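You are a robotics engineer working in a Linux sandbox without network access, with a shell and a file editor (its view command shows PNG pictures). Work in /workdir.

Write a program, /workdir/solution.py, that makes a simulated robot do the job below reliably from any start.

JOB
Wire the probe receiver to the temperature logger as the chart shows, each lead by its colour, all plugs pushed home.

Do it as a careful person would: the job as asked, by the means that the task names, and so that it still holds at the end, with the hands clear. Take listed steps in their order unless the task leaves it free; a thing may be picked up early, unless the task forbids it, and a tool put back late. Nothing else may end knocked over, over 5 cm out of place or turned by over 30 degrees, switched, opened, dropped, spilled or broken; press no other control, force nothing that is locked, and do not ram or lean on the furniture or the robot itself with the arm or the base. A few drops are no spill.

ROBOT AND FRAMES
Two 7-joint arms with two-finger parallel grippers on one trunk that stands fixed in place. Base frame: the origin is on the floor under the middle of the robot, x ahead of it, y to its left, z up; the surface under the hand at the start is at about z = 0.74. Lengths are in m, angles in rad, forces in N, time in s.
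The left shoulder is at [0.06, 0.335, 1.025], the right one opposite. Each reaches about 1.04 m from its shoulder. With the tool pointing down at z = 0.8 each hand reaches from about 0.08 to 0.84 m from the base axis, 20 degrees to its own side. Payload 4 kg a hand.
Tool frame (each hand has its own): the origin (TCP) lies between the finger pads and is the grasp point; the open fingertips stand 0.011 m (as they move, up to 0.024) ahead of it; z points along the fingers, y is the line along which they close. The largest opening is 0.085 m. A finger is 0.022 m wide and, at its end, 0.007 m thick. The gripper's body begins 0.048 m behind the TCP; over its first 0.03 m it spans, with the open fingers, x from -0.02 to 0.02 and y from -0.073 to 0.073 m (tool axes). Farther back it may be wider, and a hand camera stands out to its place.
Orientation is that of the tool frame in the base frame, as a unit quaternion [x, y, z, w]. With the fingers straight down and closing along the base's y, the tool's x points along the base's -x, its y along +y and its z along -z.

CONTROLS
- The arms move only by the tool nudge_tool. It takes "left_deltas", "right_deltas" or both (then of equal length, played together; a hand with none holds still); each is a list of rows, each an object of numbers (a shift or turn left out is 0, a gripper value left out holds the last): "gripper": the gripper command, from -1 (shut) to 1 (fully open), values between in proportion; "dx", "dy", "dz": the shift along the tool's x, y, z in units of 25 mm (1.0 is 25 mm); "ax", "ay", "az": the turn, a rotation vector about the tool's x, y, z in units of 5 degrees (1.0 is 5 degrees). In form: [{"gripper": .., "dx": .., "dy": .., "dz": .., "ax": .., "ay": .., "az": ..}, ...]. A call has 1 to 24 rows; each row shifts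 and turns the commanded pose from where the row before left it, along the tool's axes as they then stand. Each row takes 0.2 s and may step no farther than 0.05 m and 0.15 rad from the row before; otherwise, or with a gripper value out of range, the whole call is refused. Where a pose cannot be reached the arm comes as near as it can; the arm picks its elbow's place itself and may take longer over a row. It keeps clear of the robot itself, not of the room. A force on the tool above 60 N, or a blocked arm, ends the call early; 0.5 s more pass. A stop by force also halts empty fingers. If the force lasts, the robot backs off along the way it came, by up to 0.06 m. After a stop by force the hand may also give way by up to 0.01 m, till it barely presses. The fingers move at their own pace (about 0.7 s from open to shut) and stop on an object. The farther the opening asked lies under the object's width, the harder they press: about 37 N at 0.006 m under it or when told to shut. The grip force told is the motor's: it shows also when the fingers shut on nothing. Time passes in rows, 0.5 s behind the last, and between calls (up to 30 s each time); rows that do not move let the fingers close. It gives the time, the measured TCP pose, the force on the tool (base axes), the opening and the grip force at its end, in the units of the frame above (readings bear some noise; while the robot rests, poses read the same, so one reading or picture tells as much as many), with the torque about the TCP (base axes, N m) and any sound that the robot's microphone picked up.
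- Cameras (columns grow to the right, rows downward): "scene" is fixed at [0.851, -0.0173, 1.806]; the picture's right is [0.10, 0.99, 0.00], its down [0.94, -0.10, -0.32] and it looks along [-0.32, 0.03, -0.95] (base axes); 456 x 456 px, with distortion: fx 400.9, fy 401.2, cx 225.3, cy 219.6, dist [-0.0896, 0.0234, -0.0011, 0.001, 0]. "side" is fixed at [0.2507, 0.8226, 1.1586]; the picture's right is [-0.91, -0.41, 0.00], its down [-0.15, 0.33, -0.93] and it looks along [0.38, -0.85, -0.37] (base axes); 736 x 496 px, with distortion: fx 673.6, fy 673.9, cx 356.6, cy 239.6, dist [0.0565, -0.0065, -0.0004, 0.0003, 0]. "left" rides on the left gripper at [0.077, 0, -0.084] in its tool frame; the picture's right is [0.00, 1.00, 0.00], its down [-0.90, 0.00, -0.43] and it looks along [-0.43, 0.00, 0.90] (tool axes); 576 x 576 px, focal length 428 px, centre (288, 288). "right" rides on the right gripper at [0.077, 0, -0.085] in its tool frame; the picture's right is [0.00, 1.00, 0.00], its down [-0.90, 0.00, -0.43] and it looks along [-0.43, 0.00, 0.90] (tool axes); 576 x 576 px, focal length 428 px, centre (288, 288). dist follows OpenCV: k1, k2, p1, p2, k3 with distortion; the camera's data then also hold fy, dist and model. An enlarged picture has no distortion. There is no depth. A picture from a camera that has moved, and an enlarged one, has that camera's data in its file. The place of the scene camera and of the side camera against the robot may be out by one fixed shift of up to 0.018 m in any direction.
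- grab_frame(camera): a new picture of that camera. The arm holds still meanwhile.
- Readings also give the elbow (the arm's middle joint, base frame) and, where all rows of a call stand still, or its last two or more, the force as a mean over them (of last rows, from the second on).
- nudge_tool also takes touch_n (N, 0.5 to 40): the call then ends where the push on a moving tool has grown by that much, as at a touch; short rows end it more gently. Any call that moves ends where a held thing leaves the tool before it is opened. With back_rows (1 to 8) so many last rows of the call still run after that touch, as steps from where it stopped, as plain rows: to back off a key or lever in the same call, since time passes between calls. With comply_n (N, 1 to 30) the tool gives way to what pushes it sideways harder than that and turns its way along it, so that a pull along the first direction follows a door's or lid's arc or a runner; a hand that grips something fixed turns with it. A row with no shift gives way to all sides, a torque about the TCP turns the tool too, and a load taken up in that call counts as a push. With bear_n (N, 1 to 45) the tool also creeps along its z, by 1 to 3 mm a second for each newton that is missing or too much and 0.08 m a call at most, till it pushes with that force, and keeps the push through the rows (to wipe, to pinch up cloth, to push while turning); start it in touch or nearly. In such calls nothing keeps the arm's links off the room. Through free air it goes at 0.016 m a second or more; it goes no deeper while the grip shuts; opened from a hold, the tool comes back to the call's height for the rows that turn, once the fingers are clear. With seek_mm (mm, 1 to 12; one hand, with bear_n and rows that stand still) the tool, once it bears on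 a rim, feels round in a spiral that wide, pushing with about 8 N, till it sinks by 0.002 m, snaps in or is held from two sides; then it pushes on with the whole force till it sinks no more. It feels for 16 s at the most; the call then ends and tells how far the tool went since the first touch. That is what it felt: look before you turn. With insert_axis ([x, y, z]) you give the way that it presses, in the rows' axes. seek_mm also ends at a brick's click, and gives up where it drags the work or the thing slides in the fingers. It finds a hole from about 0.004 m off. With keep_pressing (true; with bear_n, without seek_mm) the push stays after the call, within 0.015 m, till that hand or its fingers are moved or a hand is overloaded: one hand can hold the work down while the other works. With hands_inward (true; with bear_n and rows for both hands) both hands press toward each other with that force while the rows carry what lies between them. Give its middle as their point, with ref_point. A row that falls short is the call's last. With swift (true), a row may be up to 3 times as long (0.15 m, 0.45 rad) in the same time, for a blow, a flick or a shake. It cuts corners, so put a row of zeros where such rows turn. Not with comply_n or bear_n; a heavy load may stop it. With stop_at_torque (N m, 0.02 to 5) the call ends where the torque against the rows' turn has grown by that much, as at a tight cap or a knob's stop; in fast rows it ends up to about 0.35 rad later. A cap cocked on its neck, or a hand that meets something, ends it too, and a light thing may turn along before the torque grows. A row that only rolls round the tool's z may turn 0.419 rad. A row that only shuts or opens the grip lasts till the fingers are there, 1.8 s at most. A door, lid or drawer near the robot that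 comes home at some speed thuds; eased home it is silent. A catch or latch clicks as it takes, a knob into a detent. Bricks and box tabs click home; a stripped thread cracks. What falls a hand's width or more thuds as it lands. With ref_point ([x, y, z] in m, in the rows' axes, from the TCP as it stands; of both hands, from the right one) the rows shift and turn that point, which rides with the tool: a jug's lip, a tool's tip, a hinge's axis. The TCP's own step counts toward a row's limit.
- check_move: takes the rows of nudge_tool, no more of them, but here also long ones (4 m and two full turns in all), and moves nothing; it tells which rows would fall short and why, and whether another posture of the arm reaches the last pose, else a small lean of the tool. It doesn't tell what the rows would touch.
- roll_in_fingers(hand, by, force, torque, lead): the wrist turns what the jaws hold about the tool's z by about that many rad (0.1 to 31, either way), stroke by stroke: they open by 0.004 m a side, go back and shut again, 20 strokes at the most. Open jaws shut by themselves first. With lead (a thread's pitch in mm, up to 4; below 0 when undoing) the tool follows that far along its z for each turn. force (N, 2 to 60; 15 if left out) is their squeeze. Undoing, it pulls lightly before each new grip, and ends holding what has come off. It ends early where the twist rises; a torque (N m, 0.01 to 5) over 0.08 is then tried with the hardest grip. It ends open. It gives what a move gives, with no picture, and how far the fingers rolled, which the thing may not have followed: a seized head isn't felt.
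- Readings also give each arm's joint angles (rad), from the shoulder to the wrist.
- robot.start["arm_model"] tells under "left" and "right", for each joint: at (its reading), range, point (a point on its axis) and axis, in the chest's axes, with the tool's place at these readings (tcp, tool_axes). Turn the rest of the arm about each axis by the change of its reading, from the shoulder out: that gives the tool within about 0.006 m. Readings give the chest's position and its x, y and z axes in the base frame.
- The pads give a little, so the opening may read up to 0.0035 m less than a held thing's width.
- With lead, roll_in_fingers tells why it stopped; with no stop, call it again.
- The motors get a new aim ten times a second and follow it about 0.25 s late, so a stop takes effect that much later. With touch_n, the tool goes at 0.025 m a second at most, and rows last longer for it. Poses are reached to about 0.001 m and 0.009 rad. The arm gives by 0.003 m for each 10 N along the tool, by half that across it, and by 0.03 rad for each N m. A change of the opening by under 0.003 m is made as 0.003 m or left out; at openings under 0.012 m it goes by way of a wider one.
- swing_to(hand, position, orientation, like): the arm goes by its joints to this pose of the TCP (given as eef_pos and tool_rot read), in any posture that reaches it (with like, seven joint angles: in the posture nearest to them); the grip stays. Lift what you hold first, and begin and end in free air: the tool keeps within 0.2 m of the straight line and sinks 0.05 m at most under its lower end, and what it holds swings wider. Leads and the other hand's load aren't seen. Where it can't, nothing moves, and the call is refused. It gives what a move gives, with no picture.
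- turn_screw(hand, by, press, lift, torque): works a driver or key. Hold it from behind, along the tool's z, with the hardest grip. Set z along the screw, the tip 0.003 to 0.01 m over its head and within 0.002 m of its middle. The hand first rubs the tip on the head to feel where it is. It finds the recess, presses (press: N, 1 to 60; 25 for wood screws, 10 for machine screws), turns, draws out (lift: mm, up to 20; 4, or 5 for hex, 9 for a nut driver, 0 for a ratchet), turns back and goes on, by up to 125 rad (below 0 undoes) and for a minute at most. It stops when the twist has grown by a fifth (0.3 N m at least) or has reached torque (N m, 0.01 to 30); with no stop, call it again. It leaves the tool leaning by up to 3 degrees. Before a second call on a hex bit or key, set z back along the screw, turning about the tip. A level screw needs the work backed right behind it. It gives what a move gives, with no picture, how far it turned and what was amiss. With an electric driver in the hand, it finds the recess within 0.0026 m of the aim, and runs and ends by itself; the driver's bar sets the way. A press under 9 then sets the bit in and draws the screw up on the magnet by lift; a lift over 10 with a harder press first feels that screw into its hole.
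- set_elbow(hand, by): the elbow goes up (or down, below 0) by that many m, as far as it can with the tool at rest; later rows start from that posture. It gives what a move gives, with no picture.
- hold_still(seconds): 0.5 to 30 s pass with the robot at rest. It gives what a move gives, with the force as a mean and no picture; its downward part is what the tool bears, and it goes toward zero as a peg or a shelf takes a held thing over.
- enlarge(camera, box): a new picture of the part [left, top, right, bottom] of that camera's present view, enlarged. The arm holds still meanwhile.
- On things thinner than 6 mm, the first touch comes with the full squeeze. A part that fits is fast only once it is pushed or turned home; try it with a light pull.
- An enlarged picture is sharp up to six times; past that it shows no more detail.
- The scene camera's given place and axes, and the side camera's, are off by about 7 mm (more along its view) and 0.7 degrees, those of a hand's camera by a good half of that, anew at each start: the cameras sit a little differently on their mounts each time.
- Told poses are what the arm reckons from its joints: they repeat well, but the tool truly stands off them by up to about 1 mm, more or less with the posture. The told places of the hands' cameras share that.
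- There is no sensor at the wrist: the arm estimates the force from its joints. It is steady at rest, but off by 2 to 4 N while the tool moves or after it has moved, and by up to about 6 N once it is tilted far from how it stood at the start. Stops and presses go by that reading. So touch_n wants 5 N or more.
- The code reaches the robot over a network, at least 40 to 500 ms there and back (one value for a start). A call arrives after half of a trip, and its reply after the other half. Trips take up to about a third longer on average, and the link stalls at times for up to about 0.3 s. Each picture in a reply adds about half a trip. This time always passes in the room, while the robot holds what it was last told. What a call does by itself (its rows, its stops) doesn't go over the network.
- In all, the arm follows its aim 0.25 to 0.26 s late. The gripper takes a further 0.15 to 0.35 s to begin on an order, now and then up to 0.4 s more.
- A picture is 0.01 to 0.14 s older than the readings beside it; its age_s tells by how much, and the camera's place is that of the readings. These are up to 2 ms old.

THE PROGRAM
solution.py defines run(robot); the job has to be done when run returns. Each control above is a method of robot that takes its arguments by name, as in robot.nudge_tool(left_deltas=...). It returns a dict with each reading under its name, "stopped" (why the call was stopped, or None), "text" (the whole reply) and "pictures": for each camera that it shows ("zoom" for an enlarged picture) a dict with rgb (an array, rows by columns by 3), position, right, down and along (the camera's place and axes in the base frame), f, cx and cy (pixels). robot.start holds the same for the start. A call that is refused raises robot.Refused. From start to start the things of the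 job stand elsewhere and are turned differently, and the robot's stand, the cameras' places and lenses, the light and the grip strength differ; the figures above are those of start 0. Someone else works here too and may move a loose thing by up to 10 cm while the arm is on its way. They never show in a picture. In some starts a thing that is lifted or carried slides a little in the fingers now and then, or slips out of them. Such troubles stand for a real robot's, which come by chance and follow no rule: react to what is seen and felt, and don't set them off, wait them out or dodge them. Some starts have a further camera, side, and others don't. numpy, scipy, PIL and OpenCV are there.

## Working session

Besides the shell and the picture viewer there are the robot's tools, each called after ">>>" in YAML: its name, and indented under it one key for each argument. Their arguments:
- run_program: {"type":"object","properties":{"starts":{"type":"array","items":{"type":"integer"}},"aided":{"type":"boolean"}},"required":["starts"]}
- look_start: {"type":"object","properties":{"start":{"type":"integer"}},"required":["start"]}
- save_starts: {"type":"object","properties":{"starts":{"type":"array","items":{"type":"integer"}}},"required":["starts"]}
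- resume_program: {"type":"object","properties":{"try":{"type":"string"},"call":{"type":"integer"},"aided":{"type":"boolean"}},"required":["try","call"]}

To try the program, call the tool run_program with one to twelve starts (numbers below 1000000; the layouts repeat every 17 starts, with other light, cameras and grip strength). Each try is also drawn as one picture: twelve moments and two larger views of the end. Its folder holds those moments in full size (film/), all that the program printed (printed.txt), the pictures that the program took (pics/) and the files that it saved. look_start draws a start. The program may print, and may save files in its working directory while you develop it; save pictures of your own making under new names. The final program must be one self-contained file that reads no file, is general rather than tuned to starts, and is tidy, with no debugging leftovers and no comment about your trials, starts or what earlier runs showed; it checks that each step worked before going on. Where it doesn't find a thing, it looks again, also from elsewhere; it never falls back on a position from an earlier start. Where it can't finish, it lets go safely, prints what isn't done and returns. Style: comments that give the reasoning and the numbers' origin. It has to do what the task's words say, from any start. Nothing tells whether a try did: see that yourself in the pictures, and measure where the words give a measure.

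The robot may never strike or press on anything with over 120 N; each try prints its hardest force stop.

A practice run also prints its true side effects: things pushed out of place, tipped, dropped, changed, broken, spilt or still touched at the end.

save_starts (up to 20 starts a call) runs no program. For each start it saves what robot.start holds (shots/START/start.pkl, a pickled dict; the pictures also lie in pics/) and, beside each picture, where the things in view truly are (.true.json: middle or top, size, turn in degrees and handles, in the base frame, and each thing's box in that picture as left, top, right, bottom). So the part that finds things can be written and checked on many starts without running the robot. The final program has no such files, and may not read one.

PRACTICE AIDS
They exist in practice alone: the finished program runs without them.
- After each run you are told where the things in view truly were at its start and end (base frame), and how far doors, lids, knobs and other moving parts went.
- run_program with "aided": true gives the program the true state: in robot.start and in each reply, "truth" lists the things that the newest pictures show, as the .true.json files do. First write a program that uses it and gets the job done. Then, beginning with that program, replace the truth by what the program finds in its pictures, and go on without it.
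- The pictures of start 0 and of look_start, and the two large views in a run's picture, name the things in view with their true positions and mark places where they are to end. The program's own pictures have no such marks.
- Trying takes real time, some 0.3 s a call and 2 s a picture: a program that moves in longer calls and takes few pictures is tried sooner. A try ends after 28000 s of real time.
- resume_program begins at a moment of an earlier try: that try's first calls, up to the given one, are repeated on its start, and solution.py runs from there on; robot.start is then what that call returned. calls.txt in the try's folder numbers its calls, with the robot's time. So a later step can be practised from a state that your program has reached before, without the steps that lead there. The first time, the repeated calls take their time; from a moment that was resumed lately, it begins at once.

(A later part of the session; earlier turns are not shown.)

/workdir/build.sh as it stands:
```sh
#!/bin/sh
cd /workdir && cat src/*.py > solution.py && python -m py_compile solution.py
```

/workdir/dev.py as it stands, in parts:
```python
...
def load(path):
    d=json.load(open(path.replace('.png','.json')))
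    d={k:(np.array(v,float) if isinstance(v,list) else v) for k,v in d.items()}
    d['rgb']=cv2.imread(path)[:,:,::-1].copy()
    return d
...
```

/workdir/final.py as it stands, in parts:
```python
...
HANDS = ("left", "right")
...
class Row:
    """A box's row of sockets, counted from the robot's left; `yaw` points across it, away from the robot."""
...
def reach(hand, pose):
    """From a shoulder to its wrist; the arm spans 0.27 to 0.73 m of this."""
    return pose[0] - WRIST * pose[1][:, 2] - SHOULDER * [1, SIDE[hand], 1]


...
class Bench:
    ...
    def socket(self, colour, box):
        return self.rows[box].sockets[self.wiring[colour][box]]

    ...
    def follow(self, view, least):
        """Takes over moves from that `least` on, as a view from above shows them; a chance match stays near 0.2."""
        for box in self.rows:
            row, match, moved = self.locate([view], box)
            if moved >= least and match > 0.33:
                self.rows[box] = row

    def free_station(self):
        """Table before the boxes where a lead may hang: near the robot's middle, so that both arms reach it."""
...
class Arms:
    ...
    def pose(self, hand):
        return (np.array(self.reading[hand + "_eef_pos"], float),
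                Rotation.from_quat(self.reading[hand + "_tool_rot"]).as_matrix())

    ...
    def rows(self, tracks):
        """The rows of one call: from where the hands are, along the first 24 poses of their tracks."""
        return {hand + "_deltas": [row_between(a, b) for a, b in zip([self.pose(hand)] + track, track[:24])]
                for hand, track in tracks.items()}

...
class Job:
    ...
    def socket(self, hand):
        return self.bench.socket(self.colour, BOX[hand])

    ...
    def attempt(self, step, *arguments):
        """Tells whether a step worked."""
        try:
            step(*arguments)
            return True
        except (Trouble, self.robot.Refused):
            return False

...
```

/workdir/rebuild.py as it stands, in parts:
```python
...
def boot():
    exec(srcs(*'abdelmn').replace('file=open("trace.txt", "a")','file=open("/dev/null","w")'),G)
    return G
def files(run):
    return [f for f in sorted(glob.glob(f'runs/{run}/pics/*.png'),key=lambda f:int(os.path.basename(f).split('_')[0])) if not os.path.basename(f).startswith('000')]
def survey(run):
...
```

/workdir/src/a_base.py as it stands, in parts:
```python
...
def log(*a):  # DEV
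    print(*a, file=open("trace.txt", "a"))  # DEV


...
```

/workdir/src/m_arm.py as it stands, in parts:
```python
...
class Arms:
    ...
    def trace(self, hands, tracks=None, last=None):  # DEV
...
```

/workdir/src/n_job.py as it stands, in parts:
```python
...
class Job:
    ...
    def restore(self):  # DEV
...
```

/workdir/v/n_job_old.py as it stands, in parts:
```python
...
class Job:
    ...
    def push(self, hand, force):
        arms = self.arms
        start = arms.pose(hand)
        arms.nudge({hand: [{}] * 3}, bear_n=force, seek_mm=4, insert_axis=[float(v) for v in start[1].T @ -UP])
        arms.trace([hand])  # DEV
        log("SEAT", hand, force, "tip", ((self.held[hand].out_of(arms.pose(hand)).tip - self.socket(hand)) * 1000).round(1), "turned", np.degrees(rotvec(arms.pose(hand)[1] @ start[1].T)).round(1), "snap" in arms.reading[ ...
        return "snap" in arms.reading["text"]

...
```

```bash
cd /workdir && python - <<'P'
import glob,re,numpy as np
S=[]
for d in sorted(glob.glob('runs/0[2-4]*')):
    try: L=open(d+'/trace.txt').read().split('\n')
    except: continue
    last={};push={'left':[],'right':[]}
    for i,l in enumerate(L):
        p=l.split()
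        if l.startswith('ENTER'): push[p[1]]=[];last[p[1]]=0
        if l.startswith('PUSH'):
            t=re.search(r'tip \[(.*?)\]',l).group(1).split()
            push[p[2]].append((int(p[1]),float(t[2]),'SNAP' in l))
        if l.startswith('SEATED') and p[-1] in('True','False'):
            last[p[1]]=last.get(p[1],0)+1
            S.append((d[5:],p[1],float(p[3]),float(p[5]),p[-1]=='True',last[p[1]],list(push[p[1]])));push[p[1]]=[]
first=[s for s in S if s[5]==1]
print(len(first),'first looks; snapped',sum(s[4] for s in first))
for sn in(True,False):
    g=np.array([s[2] for s in first if s[4]==sn and s[3]>0.5]);print('snapped',sn,len(g),'gap pct',np.percentile(g,[0,1,10,50,90,99,100]).round(1),'unseen',sum(s[4]==sn and s[3]<=0.5 for s in first))
for s in S:
    if s[2]>=1.3 or s[5]>1 or s[3]<0.5: print(s[:6],' '.join('%d:%.1f%s'%(f,z,'S'*k) for f,z,k in s[6]))
print('--- unsnapped')
for s in [s for s in first if not s[4]][:25]: print(s[:6],' '.join('%d:%.1f%s'%(f,z,'S'*k) for f,z,k in s[6]))
import collections
print(collections.Counter(next((f for f,z,k in s[6] if k),0) for s in first))
P
```

```text
903 first looks; snapped 870
snapped True 870 gap pct [-1.1 -0.9 -0.5  0.   0.5  1.3  6.3] unseen 0
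snapped False 14 gap pct [-0.3 -0.3 -0.1  1.4  7.6  8.9  9.1] unseen 19
('022_start103', 'right', 1.7, 0.98, True, 1) 13:-8.7 18:-12.2S
('022_start108', 'right', 9.1, 0.97, False, 1) 13:-5.8 18:-6.3 23:-6.3 28:-6.3 33:-6.3 39:-7.3 45:-15.0
('022_start108', 'right', -0.2, 0.97, True, 2) 13:-8.5 18:-9.0 23:-9.0 28:-9.9 33:-13.6 39:-16.3S
('022_start7', 'left', 1.6, 0.97, True, 1) 13:-10.5 18:-11.7 23:-12.5 28:-12.6 33:-13.0 39:-13.2S
('022_start7', 'right', 5.5, 0.13, False, 1) 13:-27.8
('022_start7', 'right', 1.0, 0.35, False, 1) 13:-29.5
('022_start7', 'right', 3.7, 0.22, False, 1) 13:-29.4
('024_start103', 'right', 1.3, 0.97, True, 1) 13:-8.3 18:-12.3S
('024_start103', 'right', 1.4, 0.97, True, 1) 13:-12.4S
('024_start103', 'right', 2.4, 0.98, True, 1) 13:-9.3 18:-10.9 23:-11.4 28:-11.8 33:-12.2 39:-12.2S
('024_start105', 'left', 1.3, 0.97, True, 1) 13:-8.4 18:-9.3 23:-11.1 28:-12.4S
('024_start106', 'left', 1.9, 0.94, True, 1) 13:-8.8 18:-10.1 23:-13.3S
('024_start15', 'right', 7.9, 0.97, False, 1) 13:-6.6 18:-6.6 23:-6.7 28:-6.5 33:-6.7 39:-9.9 45:-17.7
('024_start15', 'right', 0.8, 0.96, True, 2) 13:-8.3 18:-9.0 23:-10.7 28:-14.7S
('026_start1', 'left', 2.6, 0.97, False, 1) 13:-9.3 18:-9.8 23:-10.2 28:-12.3 33:-12.3 39:-12.8 45:-12.9
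('026_start1', 'left', 3.1, 0.12, True, 2) 13:-11.4 18:-11.5 23:-11.8 28:-12.0 33:-12.0 39:-12.2 45:-12.8S
('026_start1', 'left', -0.4, 0.07, False, 1) 13:-3.7 18:-3.6 23:-3.7 28:-3.9 33:-4.0 39:-4.2 45:-3.9
('026_start5', 'right', 2.4, 0.89, True, 1) 13:-9.7 18:-11.4 23:-12.2 28:-12.5 33:-13.1 39:-18.0S
('026_start5', 'right', 2.5, 0.89, False, 2) 13:-11.5 18:-11.7 23:-11.9 28:-12.3 33:-13.0 39:-17.0
('026_start5', 'right', 2.3, 0.89, False, 3) 13:-11.4 18:-11.3 23:-11.6 28:-12.2 33:-12.8 39:-17.7
('026_start5', 'left', 2.3, 0.97, False, 1) 13:-9.4 18:-11.8 23:-12.3 28:-12.8 33:-13.3 39:-16.0 45:-16.0
('026_start5', 'left', 2.1, 0.97, True, 2) 13:-11.7 18:-11.8 23:-12.6 28:-12.6 33:-13.6 39:-18.9S
('026_start5', 'left', 2.5, 0.97, False, 3) 13:-12.0 18:-12.0 23:-12.5 28:-12.9 33:-13.9 39:-18.6
('026_start5', 'left', 2.1, 0.96, False, 4) 13:-11.4 18:-11.5 23:-12.5 28:-12.6 33:-13.3 39:-19.0
('027_start1', 'left', 5.2, 0.46, False, 1) 13:-6.7 18:-6.8 23:-6.8 28:-6.5 33:-6.5 39:-6.6 45:-7.0
('027_start1', 'left', 7.0, 0.97, False, 1) 13:-7.5 18:-7.6 23:-7.6 28:-7.6 33:-7.4 39:-7.4 45:-8.6
('027_start1', 'left', 0.6, 0.97, True, 2) 13:-8.1 18:-9.2 23:-13.2S 28:-13.3
('027_start106', 'left', 3.3, 0.61, False, 1) 13:-8.7 18:-10.4 23:-11.0 28:-11.4 33:-11.5 39:-16.6 45:-18.1
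('027_start106', 'left', 3.4, 0.58, True, 2) 13:-10.9 18:-11.5 23:-11.7 28:-12.4 33:-12.5 39:-19.3S
('027_start106', 'left', 3.2, 0.61, False, 3) 13:-10.8 18:-10.8 23:-11.6 28:-11.9 33:-12.3 39:-18.4
('027_start106', 'left', 3.8, 0.57, False, 4) 13:-10.8 18:-10.9 23:-11.3 28:-11.5 33:-11.8 39:-18.5
('027_start106', 'left', 2.3, 0.46, False, 1) 13:-7.5 18:-8.7 23:-9.3 28:-11.7 33:-12.0 39:-14.3 45:-14.8
('027_start5', 'right', 3.7, 0.96, False, 1) 13:-4.6 18:-4.9 23:-4.9 28:-5.0 33:-5.4 39:-15.6 45:-15.6
('027_start5', 'right', -0.3, 0.97, True, 2) 13:-14.3S 18:-14.3
('027_start7', 'right', 3.2, 0.66, True, 1) 13:-9.6 18:-11.3 23:-11.8 28:-11.9 33:-11.9 39:-12.2 45:-13.5S
('027_start7', 'right', 2.9, 0.66, False, 2) 13:-11.2 18:-11.9 23:-11.9 28:-12.0 33:-12.1 39:-13.0 45:-15.9
('027_start7', 'right', 3.3, 0.7, False, 3) 13:-11.2 18:-11.3 23:-11.4 28:-11.5 33:-11.4 39:-11.7 45:-12.0
('027_start7', 'right', 2.8, 0.67, False, 4) 13:-10.9 18:-11.6 23:-11.6 28:-11.8 33:-11.9 39:-12.4 45:-14.9
('027_start7', 'left', 4.2, 0.21, False, 1) 13:-5.2 18:-6.4 23:-6.5 28:-6.5 33:-6.8 39:-6.8 45:-6.8
('033_start32', 'left', 3.0, 0.26, False, 1) 13:-40.0
('033_start32', 'left', -6.1, 0.17, False, 2) 
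('033_start32', 'left', 6.5, 0.16, False, 3) 
('033_start32', 'left', 10.1, 0.15, False, 4) 
('033_start32', 'right', 16.0, 0.31, False, 1) 13:-38.3
('033_start32', 'right', 11.9, 0.22, False, 2) 
('033_start32', 'right', 12.3, 0.22, False, 3) 
('033_start32', 'right', 2.0, 0.23, False, 4) 
('033_start32', 'left', 1.3, 0.14, False, 1) 13:-38.8
('033_start32', 'left', 2.2, 0.07, False, 2) 
('033_start32', 'left', 1.1, 0.07, False, 3) 
('033_start32', 'left', 1.6, 0.07, False, 4) 
('033_start32', 'right', 12.5, 0.08, False, 1) 13:-42.4
('033_start32', 'right', 13.1, 0.11, False, 2) 
('033_start32', 'right', 12.8, 0.15, False, 3) 
('033_start32', 'right', 12.7, 0.1, False, 4) 
('033_start32', 'left', -2.8, 0.07, False, 1) 13:-40.2
('033_start32', 'left', 4.7, 0.12, False, 2) 
('033_start32', 'left', 4.2, 0.12, False, 3) 
('033_start32', 'left', 4.2, 0.11, False, 4) 
('033_start32', 'right', 5.4, 0.23, False, 1) 13:-34.5
('033_start32', 'right', 11.7, 0.24, False, 2) 
('033_start32', 'right', 11.3, 0.22, False, 3) 
('033_start32', 'right', 11.5, 0.25, False, 4) 
('033_start32', 'left', 0.1, 0.02, False, 1) 13:-40.7
('033_start32', 'left', 7.2, 0.18, False, 2) 
('033_start32', 'left', -8.4, 0.1, False, 3) 
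('033_start32', 'left', 8.3, 0.15, False, 4) 
('033_start32', 'right', 17.0, 0.09, False, 1) 13:-38.2
('033_start32', 'right', 1.9, 0.08, False, 2) 
('033_start32', 'right', 9.3, 0.18, False, 3) 
('033_start32', 'right', 8.0, 0.18, False, 4) 
('033_start32', 'left', 2.9, 0.07, False, 1) 13:-37.1
('033_start32', 'left', 1.6, 0.25, False, 2) 
('033_start32', 'left', 2.0, 0.05, False, 3) 
('033_start32', 'left', -2.0, 0.1, False, 4) 
('033_start32', 'right', 6.2, 0.16, False, 1) 13:-42.0
('033_start32', 'right', 1.7, 0.09, False, 2) 
('033_start32', 'right', 1.9, 0.09, False, 3) 
('033_start32', 'right', 2.4, 0.09, False, 4) 
('033_start32', 'left', -0.7, 0.1, False, 1) 13:-37.9
('033_start32', 'left', 5.5, 0.1, False, 2) 
('033_start32', 'left', 5.0, 0.1, False, 3) 
('033_start32', 'left', 5.1, 0.11, False, 4) 
('033_start32', 'right', -4.4, 0.31, False, 1) 13:-35.6
('033_start32', 'right', 8.3, 0.36, False, 2) 13:-31.6
('033_start32', 'right', 10.3, 0.37, False, 3) 13:-27.6
('033_start32', 'right', 6.7, 0.35, False, 4) 13:-28.3
('041_start26', 'right', 6.3, 0.94, True, 1) 13:-7.0
('041_start26', 'right', 0.7, 0.96, True, 2) 13:-7.9 18:-8.8 23:-9.7 28:-14.2S 33:-14.3
--- unsnapped
('022_start105', 'right', 0.4, 0.98, False, 1) 13:-13.5 18:-13.6 23:-13.7 28:-13.7 33:-13.8 39:-14.3 45:-14.5
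('022_start108', 'right', 9.1, 0.97, False, 1) 13:-5.8 18:-6.3 23:-6.3 28:-6.3 33:-6.3 39:-7.3 45:-15.0
('022_start7', 'right', 5.5, 0.13, False, 1) 13:-27.8
('022_start7', 'right', 1.0, 0.35, False, 1) 13:-29.5
('022_start7', 'right', 3.7, 0.22, False, 1) 13:-29.4
('023_start105', 'left', 0.5, 0.92, False, 1) 13:-13.2 18:-13.3 23:-13.4 28:-13.5 33:-13.9 39:-14.0 45:-14.2
('024_start105', 'left', 0.5, 0.85, False, 1) 13:-14.0 18:-14.0 23:-14.0 28:-13.9 33:-13.9 39:-13.9 45:-13.9
('024_start105', 'right', 0.3, 0.95, False, 1) 13:-14.5 18:-14.5 23:-14.5 28:-14.6 33:-14.6 39:-14.7 45:-14.7
('024_start15', 'right', 7.9, 0.97, False, 1) 13:-6.6 18:-6.6 23:-6.7 28:-6.5 33:-6.7 39:-9.9 45:-17.7
('026_start1', 'left', 2.6, 0.97, False, 1) 13:-9.3 18:-9.8 23:-10.2 28:-12.3 33:-12.3 39:-12.8 45:-12.9
('026_start1', 'left', -0.4, 0.07, False, 1) 13:-3.7 18:-3.6 23:-3.7 28:-3.9 33:-4.0 39:-4.2 45:-3.9
('026_start5', 'left', 2.3, 0.97, False, 1) 13:-9.4 18:-11.8 23:-12.3 28:-12.8 33:-13.3 39:-16.0 45:-16.0
('027_start1', 'left', 5.2, 0.46, False, 1) 13:-6.7 18:-6.8 23:-6.8 28:-6.5 33:-6.5 39:-6.6 45:-7.0
('027_start1', 'left', 7.0, 0.97, False, 1) 13:-7.5 18:-7.6 23:-7.6 28:-7.6 33:-7.4 39:-7.4 45:-8.6
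('027_start106', 'left', 3.3, 0.61, False, 1) 13:-8.7 18:-10.4 23:-11.0 28:-11.4 33:-11.5 39:-16.6 45:-18.1
('027_start106', 'left', 2.3, 0.46, False, 1) 13:-7.5 18:-8.7 23:-9.3 28:-11.7 33:-12.0 39:-14.3 45:-14.8
('027_start5', 'right', 3.7, 0.96, False, 1) 13:-4.6 18:-4.9 23:-4.9 28:-5.0 33:-5.4 39:-15.6 45:-15.6
('027_start7', 'left', 4.2, 0.21, False, 1) 13:-5.2 18:-6.4 23:-6.5 28:-6.5 33:-6.8 39:-6.8 45:-6.8
('033_start20', 'right', -0.3, 0.98, False, 1) 13:-8.1 18:-8.2 23:-8.2 28:-8.2 33:-8.1 39:-8.0 45:-10.5
('033_start32', 'left', 3.0, 0.26, False, 1) 13:-40.0
('033_start32', 'right', 16.0, 0.31, False, 1) 13:-38.3
('033_start32', 'left', 1.3, 0.14, False, 1) 13:-38.8
('033_start32', 'right', 12.5, 0.08, False, 1) 13:-42.4
('033_start32', 'left', -2.8, 0.07, False, 1) 13:-40.2
('033_start32', 'right', 5.4, 0.23, False, 1) 13:-34.5
Counter({18: 324, 23: 292, 28: 108, 13: 106, 0: 45, 33: 14, 39: 12, 45: 2})
```

```bash
cd /workdir && python - <<'P'
import glob,re,numpy as np
num=lambda s:np.array([float(x) for x in re.findall(r'-?\d+\.?\d*',s)])
for d in sorted(glob.glob('runs/041*')):
    L=open(d+'/trace.txt').read().split('\n');out={'left':[],'right':[]};e={}
    for l in L:
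        p=l.split()
        if l.startswith('ENTER'): e[p[1]]=num(re.search(r'tip \[(.*?)\]',l).group(1))
        if l.startswith('PUSH'): lastp=(p[1],num(re.search(r'tip \[(.*?)\]',l).group(1)),num(re.search(r'F \[(.*?)\]',l).group(1)))
        if l.startswith('RELAX'):
            t=num(re.search(r'tip \[(.*?)\]',l).group(1));out[p[1]].append('%s:(%.0f,%.0f)>(%.0f,%.0f)'%(lastp[0],*(lastp[1]-e[p[1]])[:2],*(t-e[p[1]])[:2]))
    print(d[9:],'L',' '.join(out['left']));print('        R',' '.join(out['right']))
P
grep -E "^(ENTER|PUSH|RELAX|SEATED)" runs/041_start26/trace.txt | head -44 | cut -c1-120
```

```text
start17 L 18:(0,-0)>(0,-0) 23:(0,-0)>(0,-0) 28:(-0,-0)>(0,-0) 33:(0,-0)>(0,-0) 23:(0,-0)>(0,-0) 13:(0,-0)>(0,-0) 18:(-0,0)>(-0,0)
        R 23:(0,0)>(0,0) 13:(0,0)>(1,0) 13:(0,0)>(1,0) 28:(0,0)>(0,0) 18:(0,-0)>(-0,-0) 23:(0,0)>(0,0) 33:(1,0)>(1,0)
start18 L 23:(0,-0)>(-0,-0) 23:(0,-0)>(-0,0) 28:(0,0)>(0,0) 39:(0,-2)>(0,-2) 33:(1,-0)>(-0,-0) 33:(0,0)>(0,0) 28:(0,0)>(-0,0)
        R 18:(-0,0)>(-0,0) 28:(0,0)>(0,-0) 13:(0,0)>(0,0) 23:(-0,0)>(-0,0) 23:(0,0)>(0,0) 28:(1,0)>(1,0) 23:(0,0)>(0,0)
start19 L 33:(0,-0)>(0,-0) 28:(1,0)>(0,0) 28:(1,-0)>(0,-0) 33:(0,-0)>(0,-0) 28:(0,0)>(0,0) 28:(1,0)>(0,0) 33:(0,-0)>(-0,-0)
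        R 28:(1,0)>(1,0) 28:(0,0)>(0,0) 33:(1,0)>(0,0) 28:(0,0)>(0,0) 23:(-0,-0)>(-0,-0) 23:(0,0)>(-0,0) 28:(0,-0)>(-0,-0)
start21 L 23:(0,-0)>(-0,-0) 33:(0,-0)>(0,0) 23:(0,-0)>(0,0) 18:(0,-0)>(0,-0) 33:(0,0)>(0,0) 23:(0,0)>(0,0) 18:(0,-0)>(0,-0)
        R 23:(0,0)>(-0,0) 23:(0,0)>(0,0) 33:(0,-0)>(0,-0) 23:(0,0)>(-0,0) 28:(1,0)>(0,0) 23:(0,0)>(0,0) 23:(-0,0)>(-0,0)
start22 L 33:(0,-2)>(0,-2) 28:(-0,0)>(-0,0) 23:(0,0)>(0,0) 28:(0,0)>(0,0) 23:(0,0)>(0,0) 18:(-0,0)>(-0,0) 23:(0,-0)>(-0,0)
        R 33:(0,0)>(0,0) 28:(0,0)>(0,0) 28:(0,0)>(-0,0) 28:(1,0)>(0,0) 23:(0,-0)>(0,-0) 33:(1,0)>(1,0) 28:(1,0)>(0,0)
start23 L 28:(1,-1)>(0,-0) 18:(0,-0)>(0,0) 28:(0,-0)>(0,-0) 23:(0,-0)>(0,-0) 23:(0,-0)>(0,-0) 28:(0,-0)>(-0,-0) 23:(0,-0)>(0,-0)
        R 28:(1,0)>(0,0) 28:(0,0)>(-0,-0) 18:(0,-0)>(0,-0) 23:(0,0)>(-0,0) 28:(0,-0)>(-0,-0) 18:(0,-0)>(0,-0) 23:(0,0)>(0,-0)
start24 L 28:(0,-0)>(0,-0) 13:(-0,0)>(-0,0) 23:(0,0)>(0,0) 18:(0,0)>(0,-0) 28:(0,-0)>(0,-0) 18:(-0,0)>(-0,0) 28:(0,-0)>(0,-0)
        R 28:(1,0)>(1,0) 23:(0,0)>(-0,0) 23:(0,0)>(-0,0) 28:(0,0)>(0,0) 28:(0,0)>(0,0) 33:(2,0)>(2,0) 28:(0,0)>(0,-0)
start25 L 18:(0,-0)>(0,-0) 28:(0,-0)>(0,-0) 18:(0,0)>(0,0) 18:(0,0)>(0,0) 23:(0,-0)>(0,-0) 23:(0,-0)>(0,0) 23:(0,-0)>(0,-0)
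        R 23:(1,0)>(0,0) 28:(0,0)>(-0,-0) 23:(-0,0)>(-0,0) 28:(0,0)>(0,0) 18:(0,-0)>(-0,-0) 23:(0,0)>(0,0) 28:(0,0)>(0,0)
start26 L 28:(0,-0)>(0,-0) 33:(0,-0)>(0,-0) 23:(0,-0)>(0,-0) 23:(0,-0)>(0,-0) 18:(0,0)>(0,0) 23:(0,0)>(-0,0) 28:(0,-0)>(0,0)
        R 23:(0,0)>(0,0) 13:(0,-0)>(0,-0) 33:(0,0)>(-0,0) 28:(0,-0)>(0,-0) 33:(2,0)>(2,0) 23:(0,0)>(-0,0) 23:(0,-0)>(-0,-0) 13:(0,0)>(-0,0)
start27 L 18:(0,-0)>(0,0) 23:(0,-0)>(0,-0) 23:(0,-0)>(-0,-0) 18:(0,-0)>(0,-0) 28:(0,-0)>(0,-1) 23:(0,0)>(0,0) 28:(0,-0)>(-0,-0)
        R 28:(0,-0)>(1,0) 18:(-0,0)>(-0,0) 23:(0,0)>(0,0) 33:(2,0)>(1,0) 28:(0,0)>(-0,0) 28:(0,0)>(0,0) 28:(2,0)>(2,0)
start49 L 23:(-0,-0)>(-0,-0) 28:(0,-0)>(0,-1) 23:(-0,-0)>(-0,-0) 23:(0,0)>(0,0) 23:(0,0)>(0,0) 23:(0,-0)>(0,-0) 23:(0,-0)>(0,-0)
        R 23:(1,-0)>(1,0) 28:(-0,-0)>(0,-0) 28:(0,0)>(-0,0) 28:(0,0)>(0,0) 28:(0,-0)>(0,0) 18:(-0,-0)>(-0,-0) 18:(0,-0)>(0,-0)
start66 L 23:(0,0)>(0,0) 33:(1,-0)>(0,-0) 23:(0,0)>(0,0) 23:(1,0)>(0,0) 23:(0,-0)>(0,-0) 23:(0,-0)>(0,-0) 33:(-0,-0)>(0,0)
        R 23:(1,0)>(0,0) 28:(1,0)>(1,-0) 23:(1,-0)>(0,0) 23:(-0,0)>(-0,0) 33:(1,0)>(1,0) 23:(0,-0)>(0,-0) 28:(1,0)>(0,0)
ENTER left 114.8 tip [ -0.1  -2.4 -11.3] F [-6.1, -1.7, 6.2] grip 26.9  
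ENTER right 118.8 tip [-0.3  0.1 -6.5] F [-1.4, -0.4, 5.6] grip 26.5  
PUSH 13 left 120.4 tip [ -0.1  -2.5 -11.7] F [-7.0, 0.6, 12.5] grip 26.6  
PUSH 18 left 122.0 tip [ -0.2  -2.4 -12.1] F [-3.6, -0.5, 17.0] grip 26.5  
PUSH 23 left 123.6 tip [  0.1  -2.5 -16.4] F [-5.0, 1.8, 21.8] grip 26.9 SNAP 
PUSH 28 left 125.2 tip [  0.3  -2.6 -16.5] F [-1.2, -0.6, 26.5] grip 27.3  
RELAX left 127.6 tip [ -0.   -2.7 -17.5] F [-7.3, -1.3, 4.4] grip 26.9  
SEATED left gap -0.5 score 0.97 [-0.1 -0.6 13.5] True
PUSH 13 right 138.7 tip [-0.3  0.2 -8.5] F [-4.5, -1.7, 12.8] grip 27.0  
PUSH 18 right 140.3 tip [ -0.2   0.2 -13. ] F [-2.3, -0.7, 14.5] grip 27.1 SNAP 
PUSH 23 right 141.9 tip [ -0.    0.4 -13.1] F [-4.3, -2.1, 23.2] grip 27.0  
RELAX right 144.3 tip [ -0.1   0.3 -13. ] F [-3.0, -1.0, 3.5] grip 26.6  
SEATED right gap 0.7 score 0.99 [ 0.   0.1 14.7] True
ENTER left 228.6 tip [  0.3  -1.2 -10.4] F [-6.5, 0.8, 6.9] grip 26.8  
ENTER right 232.6 tip [-0.  -0.4 -0.2] F [-2.5, -0.7, 8.6] grip 27.0  
ENTER right 240.7 tip [-0.6  0.2 -6.4] F [0.1, 0.4, 1.9] grip 26.5  stopped in row 8 (right hand): it sank and bears aga
PUSH 13 left 242.3 tip [  0.5  -1.5 -14.3] F [-9.1, 4.2, 12.2] grip 27.0  
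PUSH 18 left 243.9 tip [  0.7  -1.6 -14.3] F [-4.4, 0.8, 17.7] grip 26.9  
PUSH 23 left 245.5 tip [  1.1  -1.3 -14.2] F [-1.9, -0.3, 22.0] grip 27.2  
PUSH 28 left 247.1 tip [  1.1  -1.7 -14.3] F [-3.5, 1.7, 27.4] grip 26.9  
PUSH 33 left 248.7 tip [  0.8  -1.6 -17. ] F [-2.0, -0.3, 31.7] grip 26.6  
RELAX left 251.1 tip [  0.8  -1.4 -17.1] F [-6.9, -1.6, 3.8] grip 26.7  
SEATED left gap -0.2 score 0.95 [ 0.4 -0.7 13.8] False
PUSH 13 right 262.1 tip [-0.5  0.1 -7. ] F [-3.7, -1.4, 12.5] grip 26.7  
RELAX right 264.5 tip [-0.5 -0.  -7.1] F [0.2, 0.5, 4.3] grip 27.1  
SEATED right gap 6.3 score 0.94 [-0.3  0.1 20.3] True
PUSH 13 right 272.1 tip [-0.9  0.1 -7.9] F [-4.2, -1.6, 13.0] grip 26.8  
PUSH 18 right 273.7 tip [-0.8  0.3 -8.8] F [-2.9, -1.8, 18.0] grip 26.8  
PUSH 23 right 275.3 tip [-0.9  0.1 -9.7] F [-3.0, -1.6, 22.4] grip 26.3  
PUSH 28 right 276.9 tip [ -0.6   0.3 -14.2] F [-1.3, -1.4, 27.5] grip 26.3 SNAP 
PUSH 33 right 278.5 tip [ -0.3   0.3 -14.3] F [-2.5, -1.2, 33.3] grip 26.6  
RELAX right 280.9 tip [ -0.8   0.3 -14.3] F [-1.9, -1.4, 4.0] grip 26.9  
SEATED right gap 0.7 score 0.96 [-0.2 -0.  14.7] True
ENTER left 370.2 tip [  0.1  -1.2 -10.3] F [-9.2, -0.4, 8.6] grip 27.0  
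ENTER right 374.2 tip [-0.5  0.3 -3.7] F [-3.5, -1.2, 8.1] grip 26.0  
PUSH 13 left 375.8 tip [  0.3  -1.2 -11.1] F [-4.0, -1.2, 11.7] grip 26.6  
PUSH 18 left 377.4 tip [  0.   -1.3 -15.5] F [-2.7, 0.6, 16.5] grip 26.6 SNAP 
PUSH 23 left 379.0 tip [  0.3  -1.4 -15.6] F [-3.3, 1.3, 22.9] grip 27.0  
RELAX left 381.4 tip [  0.1  -1.3 -15.8] F [-6.4, -0.8, 3.7] grip 27.0  
SEATED left gap -0.6 score 0.93 [ 0.2 -0.6 13.4] True
PUSH 13 right 392.6 tip [-0.5  0.1 -7.2] F [-3.2, -1.2, 12.5] grip 26.3  
PUSH 18 right 394.2 tip [-0.7  0.2 -8.2] F [-3.3, -1.2, 17.0] grip 27.3  
PUSH 23 right 395.8 tip [ -0.3   0.  -12.8] F [-1.4, -2.1, 20.8] grip 26.6 SNAP 
PUSH 28 right 397.4 tip [ -0.    0.1 -12.9] F [-3.7, -2.3, 27.8] grip 26.6  
```

```bash
cd /workdir && cp -r src src_old044 && cp final.py final_044.py && cat > mkprobe.py <<'P'
# usage: mkprobe.py BODYFILE -> DEV build with the rebuilt survey of 044_start590866 and a custom run()
import sys,os,pickle
from rebuild import *
if not os.path.exists('state590866.pkl'):
    g=boot();B,C=survey('044_start590866')
    r=B.rows['receiver'];B.rows['receiver']=g['Row'](*r.centre+[-0.0002,-0.0056,0],r.yaw)
    pickle.dump(dict(rows={k:(*r.centre,r.yaw) for k,r in B.rows.items()},wiring=B.wiring,prints=B.prints,station=B.free_station(),done=['green'],held={},cameras={h:(c.gain,c.mount) for h,c in C.items()}),open('state590866.pkl','wb'))
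os.system('./build.sh')
open('solution.py','a').write('\nRESUME = %r\n'%open('state590866.pkl','rb').read()+open(sys.argv[1]).read())
P
cat > t24.py <<'P'
from rebuild import *
g=boot();run='044_start590866';B,C=survey(run)
P=lambda n,h:g['View'](load(glob.glob(f'runs/{run}/pics/{n:03d}_*.png')[0]),C[h])
r0=B.rows['receiver']
for n,c in((70,'green'),(73,'green'),(148,'yellow'),(150,'yellow')):
    row=B.rows['receiver'];s=B.socket(c,'receiver')
    for r in g['find_rings'](P(n,'left'),s[:2]-0.03,s[:2]+0.03,s[2]):
        if np.linalg.norm(r.place-s)<0.007: B.rows['receiver']=g['Row'](*row.centre+r.place-s,row.yaw)
    print(n,B.rows['receiver'].centre-r0.centre)
P
python t24.py; cat > p1.txt <<'P'
def run(robot):
    robot.start["pictures"] = {h: {"rgb": np.ones((576, 576, 3))} for h in HANDS}
    j = Job(robot); j.restore(); j.colour = "yellow"; j.snapped = {"left"}
    log("pose", j.arms.pose("left"), "reach", np.linalg.norm(reach("left", j.arms.pose("left"))), j.arms.reading["left_joint angles"])
    note = j.note
    def note2(what, hand):
        note(what, hand); r = j.arms.reading
        log("      reach %.3f" % np.linalg.norm(reach(hand, j.arms.pose(hand))), "q", np.round(r[hand + "_joint angles"], 2), "T", r[hand + "_wrist_torque"], [l for l in r["text"].split("\n") if not l.startswith(("stops so far", "clock", "left_", "right_", "chest", "left joints", "right joints"))])
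    j.note = note2
    j.attempt(j.confirm_home, "left")
    robot.grab_frame(camera="scene")
P
```

```text
70 [ 0.0004 -0.0023  0.    ]
73 [-0.0001 -0.0036  0.    ]
148 [ 0.0002 -0.0019  0.    ]
150 [ 0.0002 -0.0019  0.    ]
```

```bash
cd /workdir && sed -i 's/\[-0.0002,-0.0056,0\]/[0.0002,-0.0019,0]/' mkprobe.py && python mkprobe.py p1.txt && tail -12 solution.py | cut -c1-100
```

```text
RESUME = b'\x80\x04\x95Wt\x01\x00\x00\x00\x00\x00}\x94(\x8c\x04rows\x94}\x94(\x8c\x08receiver\x94(\x
def run(robot):
    robot.start["pictures"] = {h: {"rgb": np.ones((576, 576, 3))} for h in HANDS}
    j = Job(robot); j.restore(); j.colour = "yellow"; j.snapped = {"left"}
    log("pose", j.arms.pose("left"), "reach", np.linalg.norm(reach("left", j.arms.pose("left"))), j.
    note = j.note
    def note2(what, hand):
        note(what, hand); r = j.arms.reading
        log("      reach %.3f" % np.linalg.norm(reach(hand, j.arms.pose(hand))), "q", np.round(r[han
    j.note = note2
    j.attempt(j.confirm_home, "left")
    robot.grab_frame(camera="scene")
```

>>> resume_program:
  try: "044_start590866"
  call: 134

```text
start 590866: the program ran to its end; ended at 312 s after 39 calls; force stops 0; side effects: yellow lead b is still touched; picture: runs/045_start590866/film.png
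truly, at the start (base frame, m): red lead middle [0.785, -0.387, 0.742]; red plug middle [0.932, -0.424, 0.747], turned -104.0 degrees; red plug middle [0.638, -0.35, 0.747], turned -104.0 degrees; orange lead middle [0.594, 0.16, 0.742]; orange plug middle [0.744, 0.139, 0.747], turned -98.0 degrees; orange plug middle [0.444, 0.181, 0.747], turned -98.0 degrees; purple lead middle [0.599, 0.309, 0.742]; purple plug middle [0.743, 0.262, 0.747], turned -108.0 degrees; purple plug middle [0.455, 0.355, 0.747], turned -108.0 degrees; blue lead middle [0.632, -0.294, 0.742]; blue plug middle [0.781, -0.317, 0.747], turned -99.0 degrees; blue plug middle [0.482, -0.271, 0.747], turned -99.0 degrees; white lead middle [0.802, 0.318, 0.742]; white plug middle [0.951, 0.295, 0.747], turned -99.0 degrees; white plug middle [0.652, 0.342, 0.747], turned -99.0 degrees; yellow lead middle [0.575, 0.226, 0.742]
truly, at the end (base frame, m): red lead middle [0.785, -0.387, 0.742]; red plug middle [0.932, -0.424, 0.747], turned -104.0 degrees; red plug middle [0.638, -0.35, 0.747], turned -104.0 degrees; orange lead middle [0.594, 0.16, 0.742]; orange plug middle [0.744, 0.139, 0.747], turned -98.0 degrees; orange plug middle [0.444, 0.181, 0.747], turned -98.0 degrees; purple lead middle [0.599, 0.309, 0.742]; purple plug middle [0.743, 0.262, 0.747], turned -108.0 degrees; purple plug middle [0.455, 0.355, 0.747], turned -108.0 degrees; blue lead middle [0.632, -0.294, 0.742]; blue plug middle [0.781, -0.317, 0.747], turned -99.0 degrees; blue plug middle [0.482, -0.271, 0.747], turned -99.0 degrees; white lead middle [0.802, 0.318, 0.742]; white plug middle [0.951, 0.295, 0.747], turned -99.0 degrees; white plug middle [0.652, 0.342, 0.747], turned -99.0 degrees; yellow lead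 middle [0.654, -0.218, 0.872]
```

```bash
cd /workdir && cp final.py solution.py; grep -v "   pic" runs/045_start590866/trace.txt | cut -c1-260 | head -70
```

```text
pose (array([ 0.7079, -0.1257,  0.8361]), array([[-0.0721,  0.9949,  0.0702],
       [ 0.7159,  0.1007, -0.6909],
       [-0.6944,  0.0005, -0.7196]])) reach 0.673778389190711 [0.349, 1.166, -0.051, 0.843, -0.822, 0.925, -1.588]
SEATED left gap 1.7 score 0.95 [-0.2  0.4 15.7] True
   t 258.7 left [ 0.7141 -0.1678  0.814 ] [ 2.  -0.2  1.5] F [-0.8, -0.1, -0.2] w 0.026 q [ 0.44  1.27  0.03  0.61 -0.76  1.   -1.77]
   t 260.1 left [ 0.7126 -0.1677  0.8137]  F [-2.9, 1.0, 0.4] w 0.0139 q [ 0.44  1.27  0.03  0.61 -0.76  1.   -1.77]
PUSH 13 left 261.7 tip [ -0.3   0.9 -12.3] F [-5.3, 4.3, 12.3] grip 31.8  
      reach 0.701 q [ 0.44  1.27  0.02  0.63 -0.77  0.98 -1.76] T [0.0, 0.09, -0.06] []
PUSH 18 left 263.2 tip [ -0.3   0.7 -12.4] F [-4.6, 2.0, 17.5] grip 31.5  
      reach 0.699 q [ 0.44  1.26  0.01  0.66 -0.77  0.96 -1.73] T [-0.06, -0.04, 0.04] []
PUSH 23 left 264.8 tip [ -0.6   0.3 -12.5] F [-2.4, 0.8, 22.7] grip 31.8  
      reach 0.695 q [ 0.44  1.25  0.    0.68 -0.78  0.94 -1.71] T [-0.14, 0.03, 0.04] []
PUSH 28 left 266.4 tip [ -0.6   0.1 -12.7] F [-3.9, 2.1, 27.7] grip 31.8  
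      reach 0.694 q [ 0.43  1.25 -0.    0.69 -0.79  0.93 -1.7 ] T [-0.29, 0.07, 0.06] []
PUSH 33 left 268.5 tip [ -0.7  -0.3 -12.7] F [-2.9, 1.0, 1.7] grip 31.4  stopped in row 5 (left hand): the arm was blocked; the commanded pose is now the measured one
      reach 0.693 q [ 0.43  1.25 -0.02  0.7  -0.79  0.92 -1.68] T [-0.16, -0.08, 0.14] ['stopped in row 5 (left hand): the arm was blocked; the commanded pose is now the measured one']
PUSH 39 left 270.1 tip [ -0.1  -1.2 -13.1] F [-14.3, 10.0, 29.8] grip 31.7  
      reach 0.690 q [ 0.41  1.25 -0.04  0.72 -0.81  0.9  -1.65] T [-0.2, 0.32, 0.02] []
PUSH 45 left 272.2 tip [ -0.3  -1.4 -17.8] F [-2.4, 1.0, 1.7] grip 31.9  stopped in row 5 (left hand): the arm was blocked (hand on something outside); the commanded pose is now the measured one
      reach 0.684 q [ 0.4   1.25 -0.07  0.77 -0.83  0.86 -1.59] T [-0.03, -0.03, -0.02] ['stopped in row 5 (left hand): the arm was blocked (hand on something outside); the commanded pose is now the measured one']
   t 273.0 left [ 0.7271 -0.1718  0.8073] [-1.9  5.1 -6.1] F [-8.2, 7.5, -0.3] w 0.0139 q [ 0.41  1.31 -0.03  0.6  -0.79  0.95 -1.69]
RELAX left 274.6 tip [ 16.5  -6.5 -18. ] F [-10.0, 9.4, 4.0] grip 31.5  
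      reach 0.705 q [ 0.41  1.31 -0.03  0.59 -0.79  0.95 -1.69] T [0.07, 0.0, 0.12] []
   t 276.2 left [ 0.7278 -0.1718  0.8074]  F [-2.0, 0.0, -0.2] w 0.0257 q [ 0.41  1.31 -0.03  0.6  -0.79  0.95 -1.69]
   t 278.3 left [ 0.7254 -0.1493  0.8339] [ 1.  -5.3 -2.1] F [-0.7, -0.9, 0.0] w 0.026 q [ 0.37  1.23 -0.05  0.71 -0.8   0.93 -1.63]
SEATED left gap -1.2 score 0.09 [ 0.4 -0.  12.8] False
   t 280.1 left [ 0.7195 -0.1631  0.8191] [7.3 4.6 5.5] F [7.2, 1.6, 3.3] w 0.0272 q [ 0.43  1.26  0.01  0.64 -0.76  0.96 -1.74]
   t 281.5 left [ 0.72   -0.1631  0.8193]  F [7.9, 1.8, 3.5] w 0.0139 q [ 0.43  1.26  0.    0.65 -0.76  0.96 -1.74]
PUSH 13 left 283.1 tip [  0.6  -0.4 -11.3] F [-0.4, 6.0, 13.1] grip 31.9  
      reach 0.701 q [ 0.42  1.27  0.    0.63 -0.76  0.97 -1.74] T [0.0, -0.15, 0.06] []
PUSH 18 left 284.7 tip [  0.9  -0.5 -11.5] F [0.3, 4.0, 16.5] grip 32.0  
      reach 0.699 q [ 0.42  1.26 -0.01  0.65 -0.77  0.96 -1.72] T [-0.19, -0.22, 0.04] []
PUSH 23 left 286.3 tip [  1.7  -0.8 -11.9] F [-1.7, 4.9, 22.8] grip 31.7  
      reach 0.699 q [ 0.41  1.26 -0.02  0.65 -0.78  0.95 -1.7 ] T [-0.28, -0.15, 0.01] []
PUSH 28 left 287.9 tip [  2.1  -1.  -12.1] F [-1.3, 1.8, 27.3] grip 32.0  
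      reach 0.697 q [ 0.41  1.26 -0.03  0.67 -0.79  0.94 -1.68] T [-0.41, -0.14, 0.04] []
PUSH 33 left 290.0 tip [  2.   -1.3 -12.4] F [-1.6, 1.4, 2.3] grip 32.0  stopped in row 5 (left hand): the arm was blocked; the commanded pose is now the measured one
      reach 0.696 q [ 0.4   1.26 -0.04  0.68 -0.79  0.93 -1.67] T [-0.06, -0.15, -0.01] ['stopped in row 5 (left hand): the arm was blocked; the commanded pose is now the measured one']
PUSH 39 left 291.6 tip [  2.5  -2.7 -13.1] F [-14.8, 11.3, 30.3] grip 31.7  
      reach 0.692 q [ 0.38  1.26 -0.07  0.7  -0.81  0.91 -1.62] T [-0.3, 0.0, -0.09] []
PUSH 45 left 293.7 tip [  1.8  -2.5 -21.9] F [-1.9, 0.3, 2.6] grip 32.3  stopped in row 5 (left hand): the arm was blocked (hand on something outside); the commanded pose is now the measured one
      reach 0.687 q [ 0.37  1.26 -0.1   0.74 -0.83  0.86 -1.58] T [0.1, -0.08, 0.07] ['stopped in row 5 (left hand): the arm was blocked (hand on something outside); the commanded pose is now the measured one']
   t 294.5 left [ 0.7263 -0.1703  0.8074] [-0.1  6.7 -6. ] F [-3.9, 8.8, -0.9] w 0.0139 q [ 0.4   1.29 -0.06  0.66 -0.8   0.9  -1.65]
RELAX left 296.1 tip [  7.4 -10.7 -22.1] F [-7.4, 12.0, 3.9] grip 32.1  
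      reach 0.698 q [ 0.39  1.3  -0.07  0.66 -0.8   0.9  -1.64] T [-0.04, 0.07, -0.07] []
   t 297.6 left [ 0.727  -0.1706  0.8076]  F [-0.6, -0.3, -0.6] w 0.026 q [ 0.39  1.3  -0.07  0.65 -0.8   0.9  -1.64]
   t 299.1 left [ 0.7228 -0.1488  0.8356] [-0.4 -6.6  0.1] F [0.0, -1.2, -0.6] w 0.026 q [ 0.35  1.22 -0.09  0.77 -0.82  0.9  -1.59]
SEATED left gap 10.6 score 0.08 [ 0.  -0.  24.6] False
   t 300.8 left [ 0.7173 -0.1628  0.8207] [5.2 4.9 7.1] F [0.0, 7.2, 8.1] w 0.0264 q [ 0.43  1.24 -0.01  0.68 -0.76  0.94 -1.73]
   t 302.7 left [ 0.7185 -0.1619  0.8219]  F [1.2, 0.3, 0.8] w 0.0 q [ 0.42  1.24 -0.01  0.68 -0.76  0.94 -1.74]
   NOTE 302.7 ['stopped in row 1 (left hand): the held thing left the tool; the commanded pose is now the measured one']
   t 304.1 left [ 0.7184 -0.1625  0.8219]  F [0.1, -0.3, 0.8] w 0.026 q [ 0.43  1.24 -0.01  0.68 -0.76  0.94 -1.74]
   t 305.5 left [ 0.7154 -0.1361  0.8525] [0.6 0.2 0.6] F [0.6, -0.4, -0.3] w 0.026 q [ 0.39  1.16 -0.02  0.77 -0.76  0.95 -1.71]
SEATED left gap 4.3 score 0.07 [ 0.1  0.  18.3] False
   t 307.8 left [ 0.7148 -0.1626  0.8152] [2.8 5.1 1.6] F [0.5, 5.5, 3.6] w 0.0264 q [ 0.43  1.24 -0.    0.68 -0.75  0.94 -1.75]
   t 309.2 left [ 0.7108 -0.1679  0.813 ]  F [-0.9, -0.5, -0.1] w 0.0 q [ 0.44  1.25 -0.01  0.68 -0.75  0.94 -1.75]
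   t 310.6 left [ 0.7081 -0.1695  0.8115]  F [-3.6, -0.7, -1.0] w 0.0269 q [ 0.44  1.25 -0.01  0.68 -0.75  0.94 -1.75]
   t 312.0 left [ 0.7079 -0.1418  0.8424] [2.6 1.6 0.7] F [-0.5, -1.1, -0.5] w 0.026 q [ 0.4   1.17 -0.02  0.78 -0.75  0.95 -1.72]
```

```bash
cd /workdir && nproc && cat > t25.py <<'P'
# collects the pictures of seated plugs from traced runs
from rebuild import *
import re,sys
from multiprocessing import Pool
def one(run):
    g=boot()
    try:
        L=open(f'runs/{run}/trace.txt').read().split('\n')
        if not L or not any(l.startswith('ROWS') for l in L): return []
        B,C=survey(run)
        if B.wiring is None: return []
    except Exception as e:
        return []
    fs=[f for f in files(run) if not f.endswith(('scene.png','side.png'))]
    out=[];n=0;col=None;Row=g['Row'];k={}
    for l in L:
        p=l.split()
        if l.startswith('   pic'): n=int(p[1])
        if l.startswith('====='): col=p[1]
        if l.startswith('TRACK') and fs[n-1].endswith('left.png') and float(p[3])>0.33 and float(p[5])>5:
            B.follow(g['View'](load(fs[n-1]),C['left']),0.005)
        if l.startswith('RING'):
            box=g['BOX'][p[1]];s=B.socket(col,box);row=B.rows[box]
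            for r in g['find_rings'](g['View'](load(fs[n-1]),C[p[1]]),s[:2]-0.03,s[:2]+0.03,s[2]):
                if r.box==box and np.linalg.norm(r.place-s)<0.007: B.rows[box]=Row(*row.centre+r.place-s,row.yaw)
        if l.startswith('SEATED'):
            box=g['BOX'][p[1]];r=B.rows[box]
            out.append(dict(run=run,file=fs[n-1],hand=p[1],colour=col,box=box,row=(*r.centre,r.yaw),k=B.wiring[col][box],print=B.prints[box],cam=(C[p[1]].gain,C[p[1]].mount),gap=float(p[3]),score=float(p[5]),snapped=p[-1]))
    return out
if __name__=='__main__':
    runs=[os.path.basename(d) for d in sorted(glob.glob('runs/0*')) if os.path.basename(d)[:3] in('022','024','026','027','041') and 'start' in d]
    with Pool(4) as P: R=sum(P.map(one,runs,1),[])
    pickle.dump(R,open('seated.pkl','wb'));print(len(runs),len(R),len({r['run'] for r in R}))
P
time OMP_NUM_THREADS=1 python t25.py
```

```text
2
40 460 38
real	0m28.843s
user	0m53.198s
sys	0m2.868s
```

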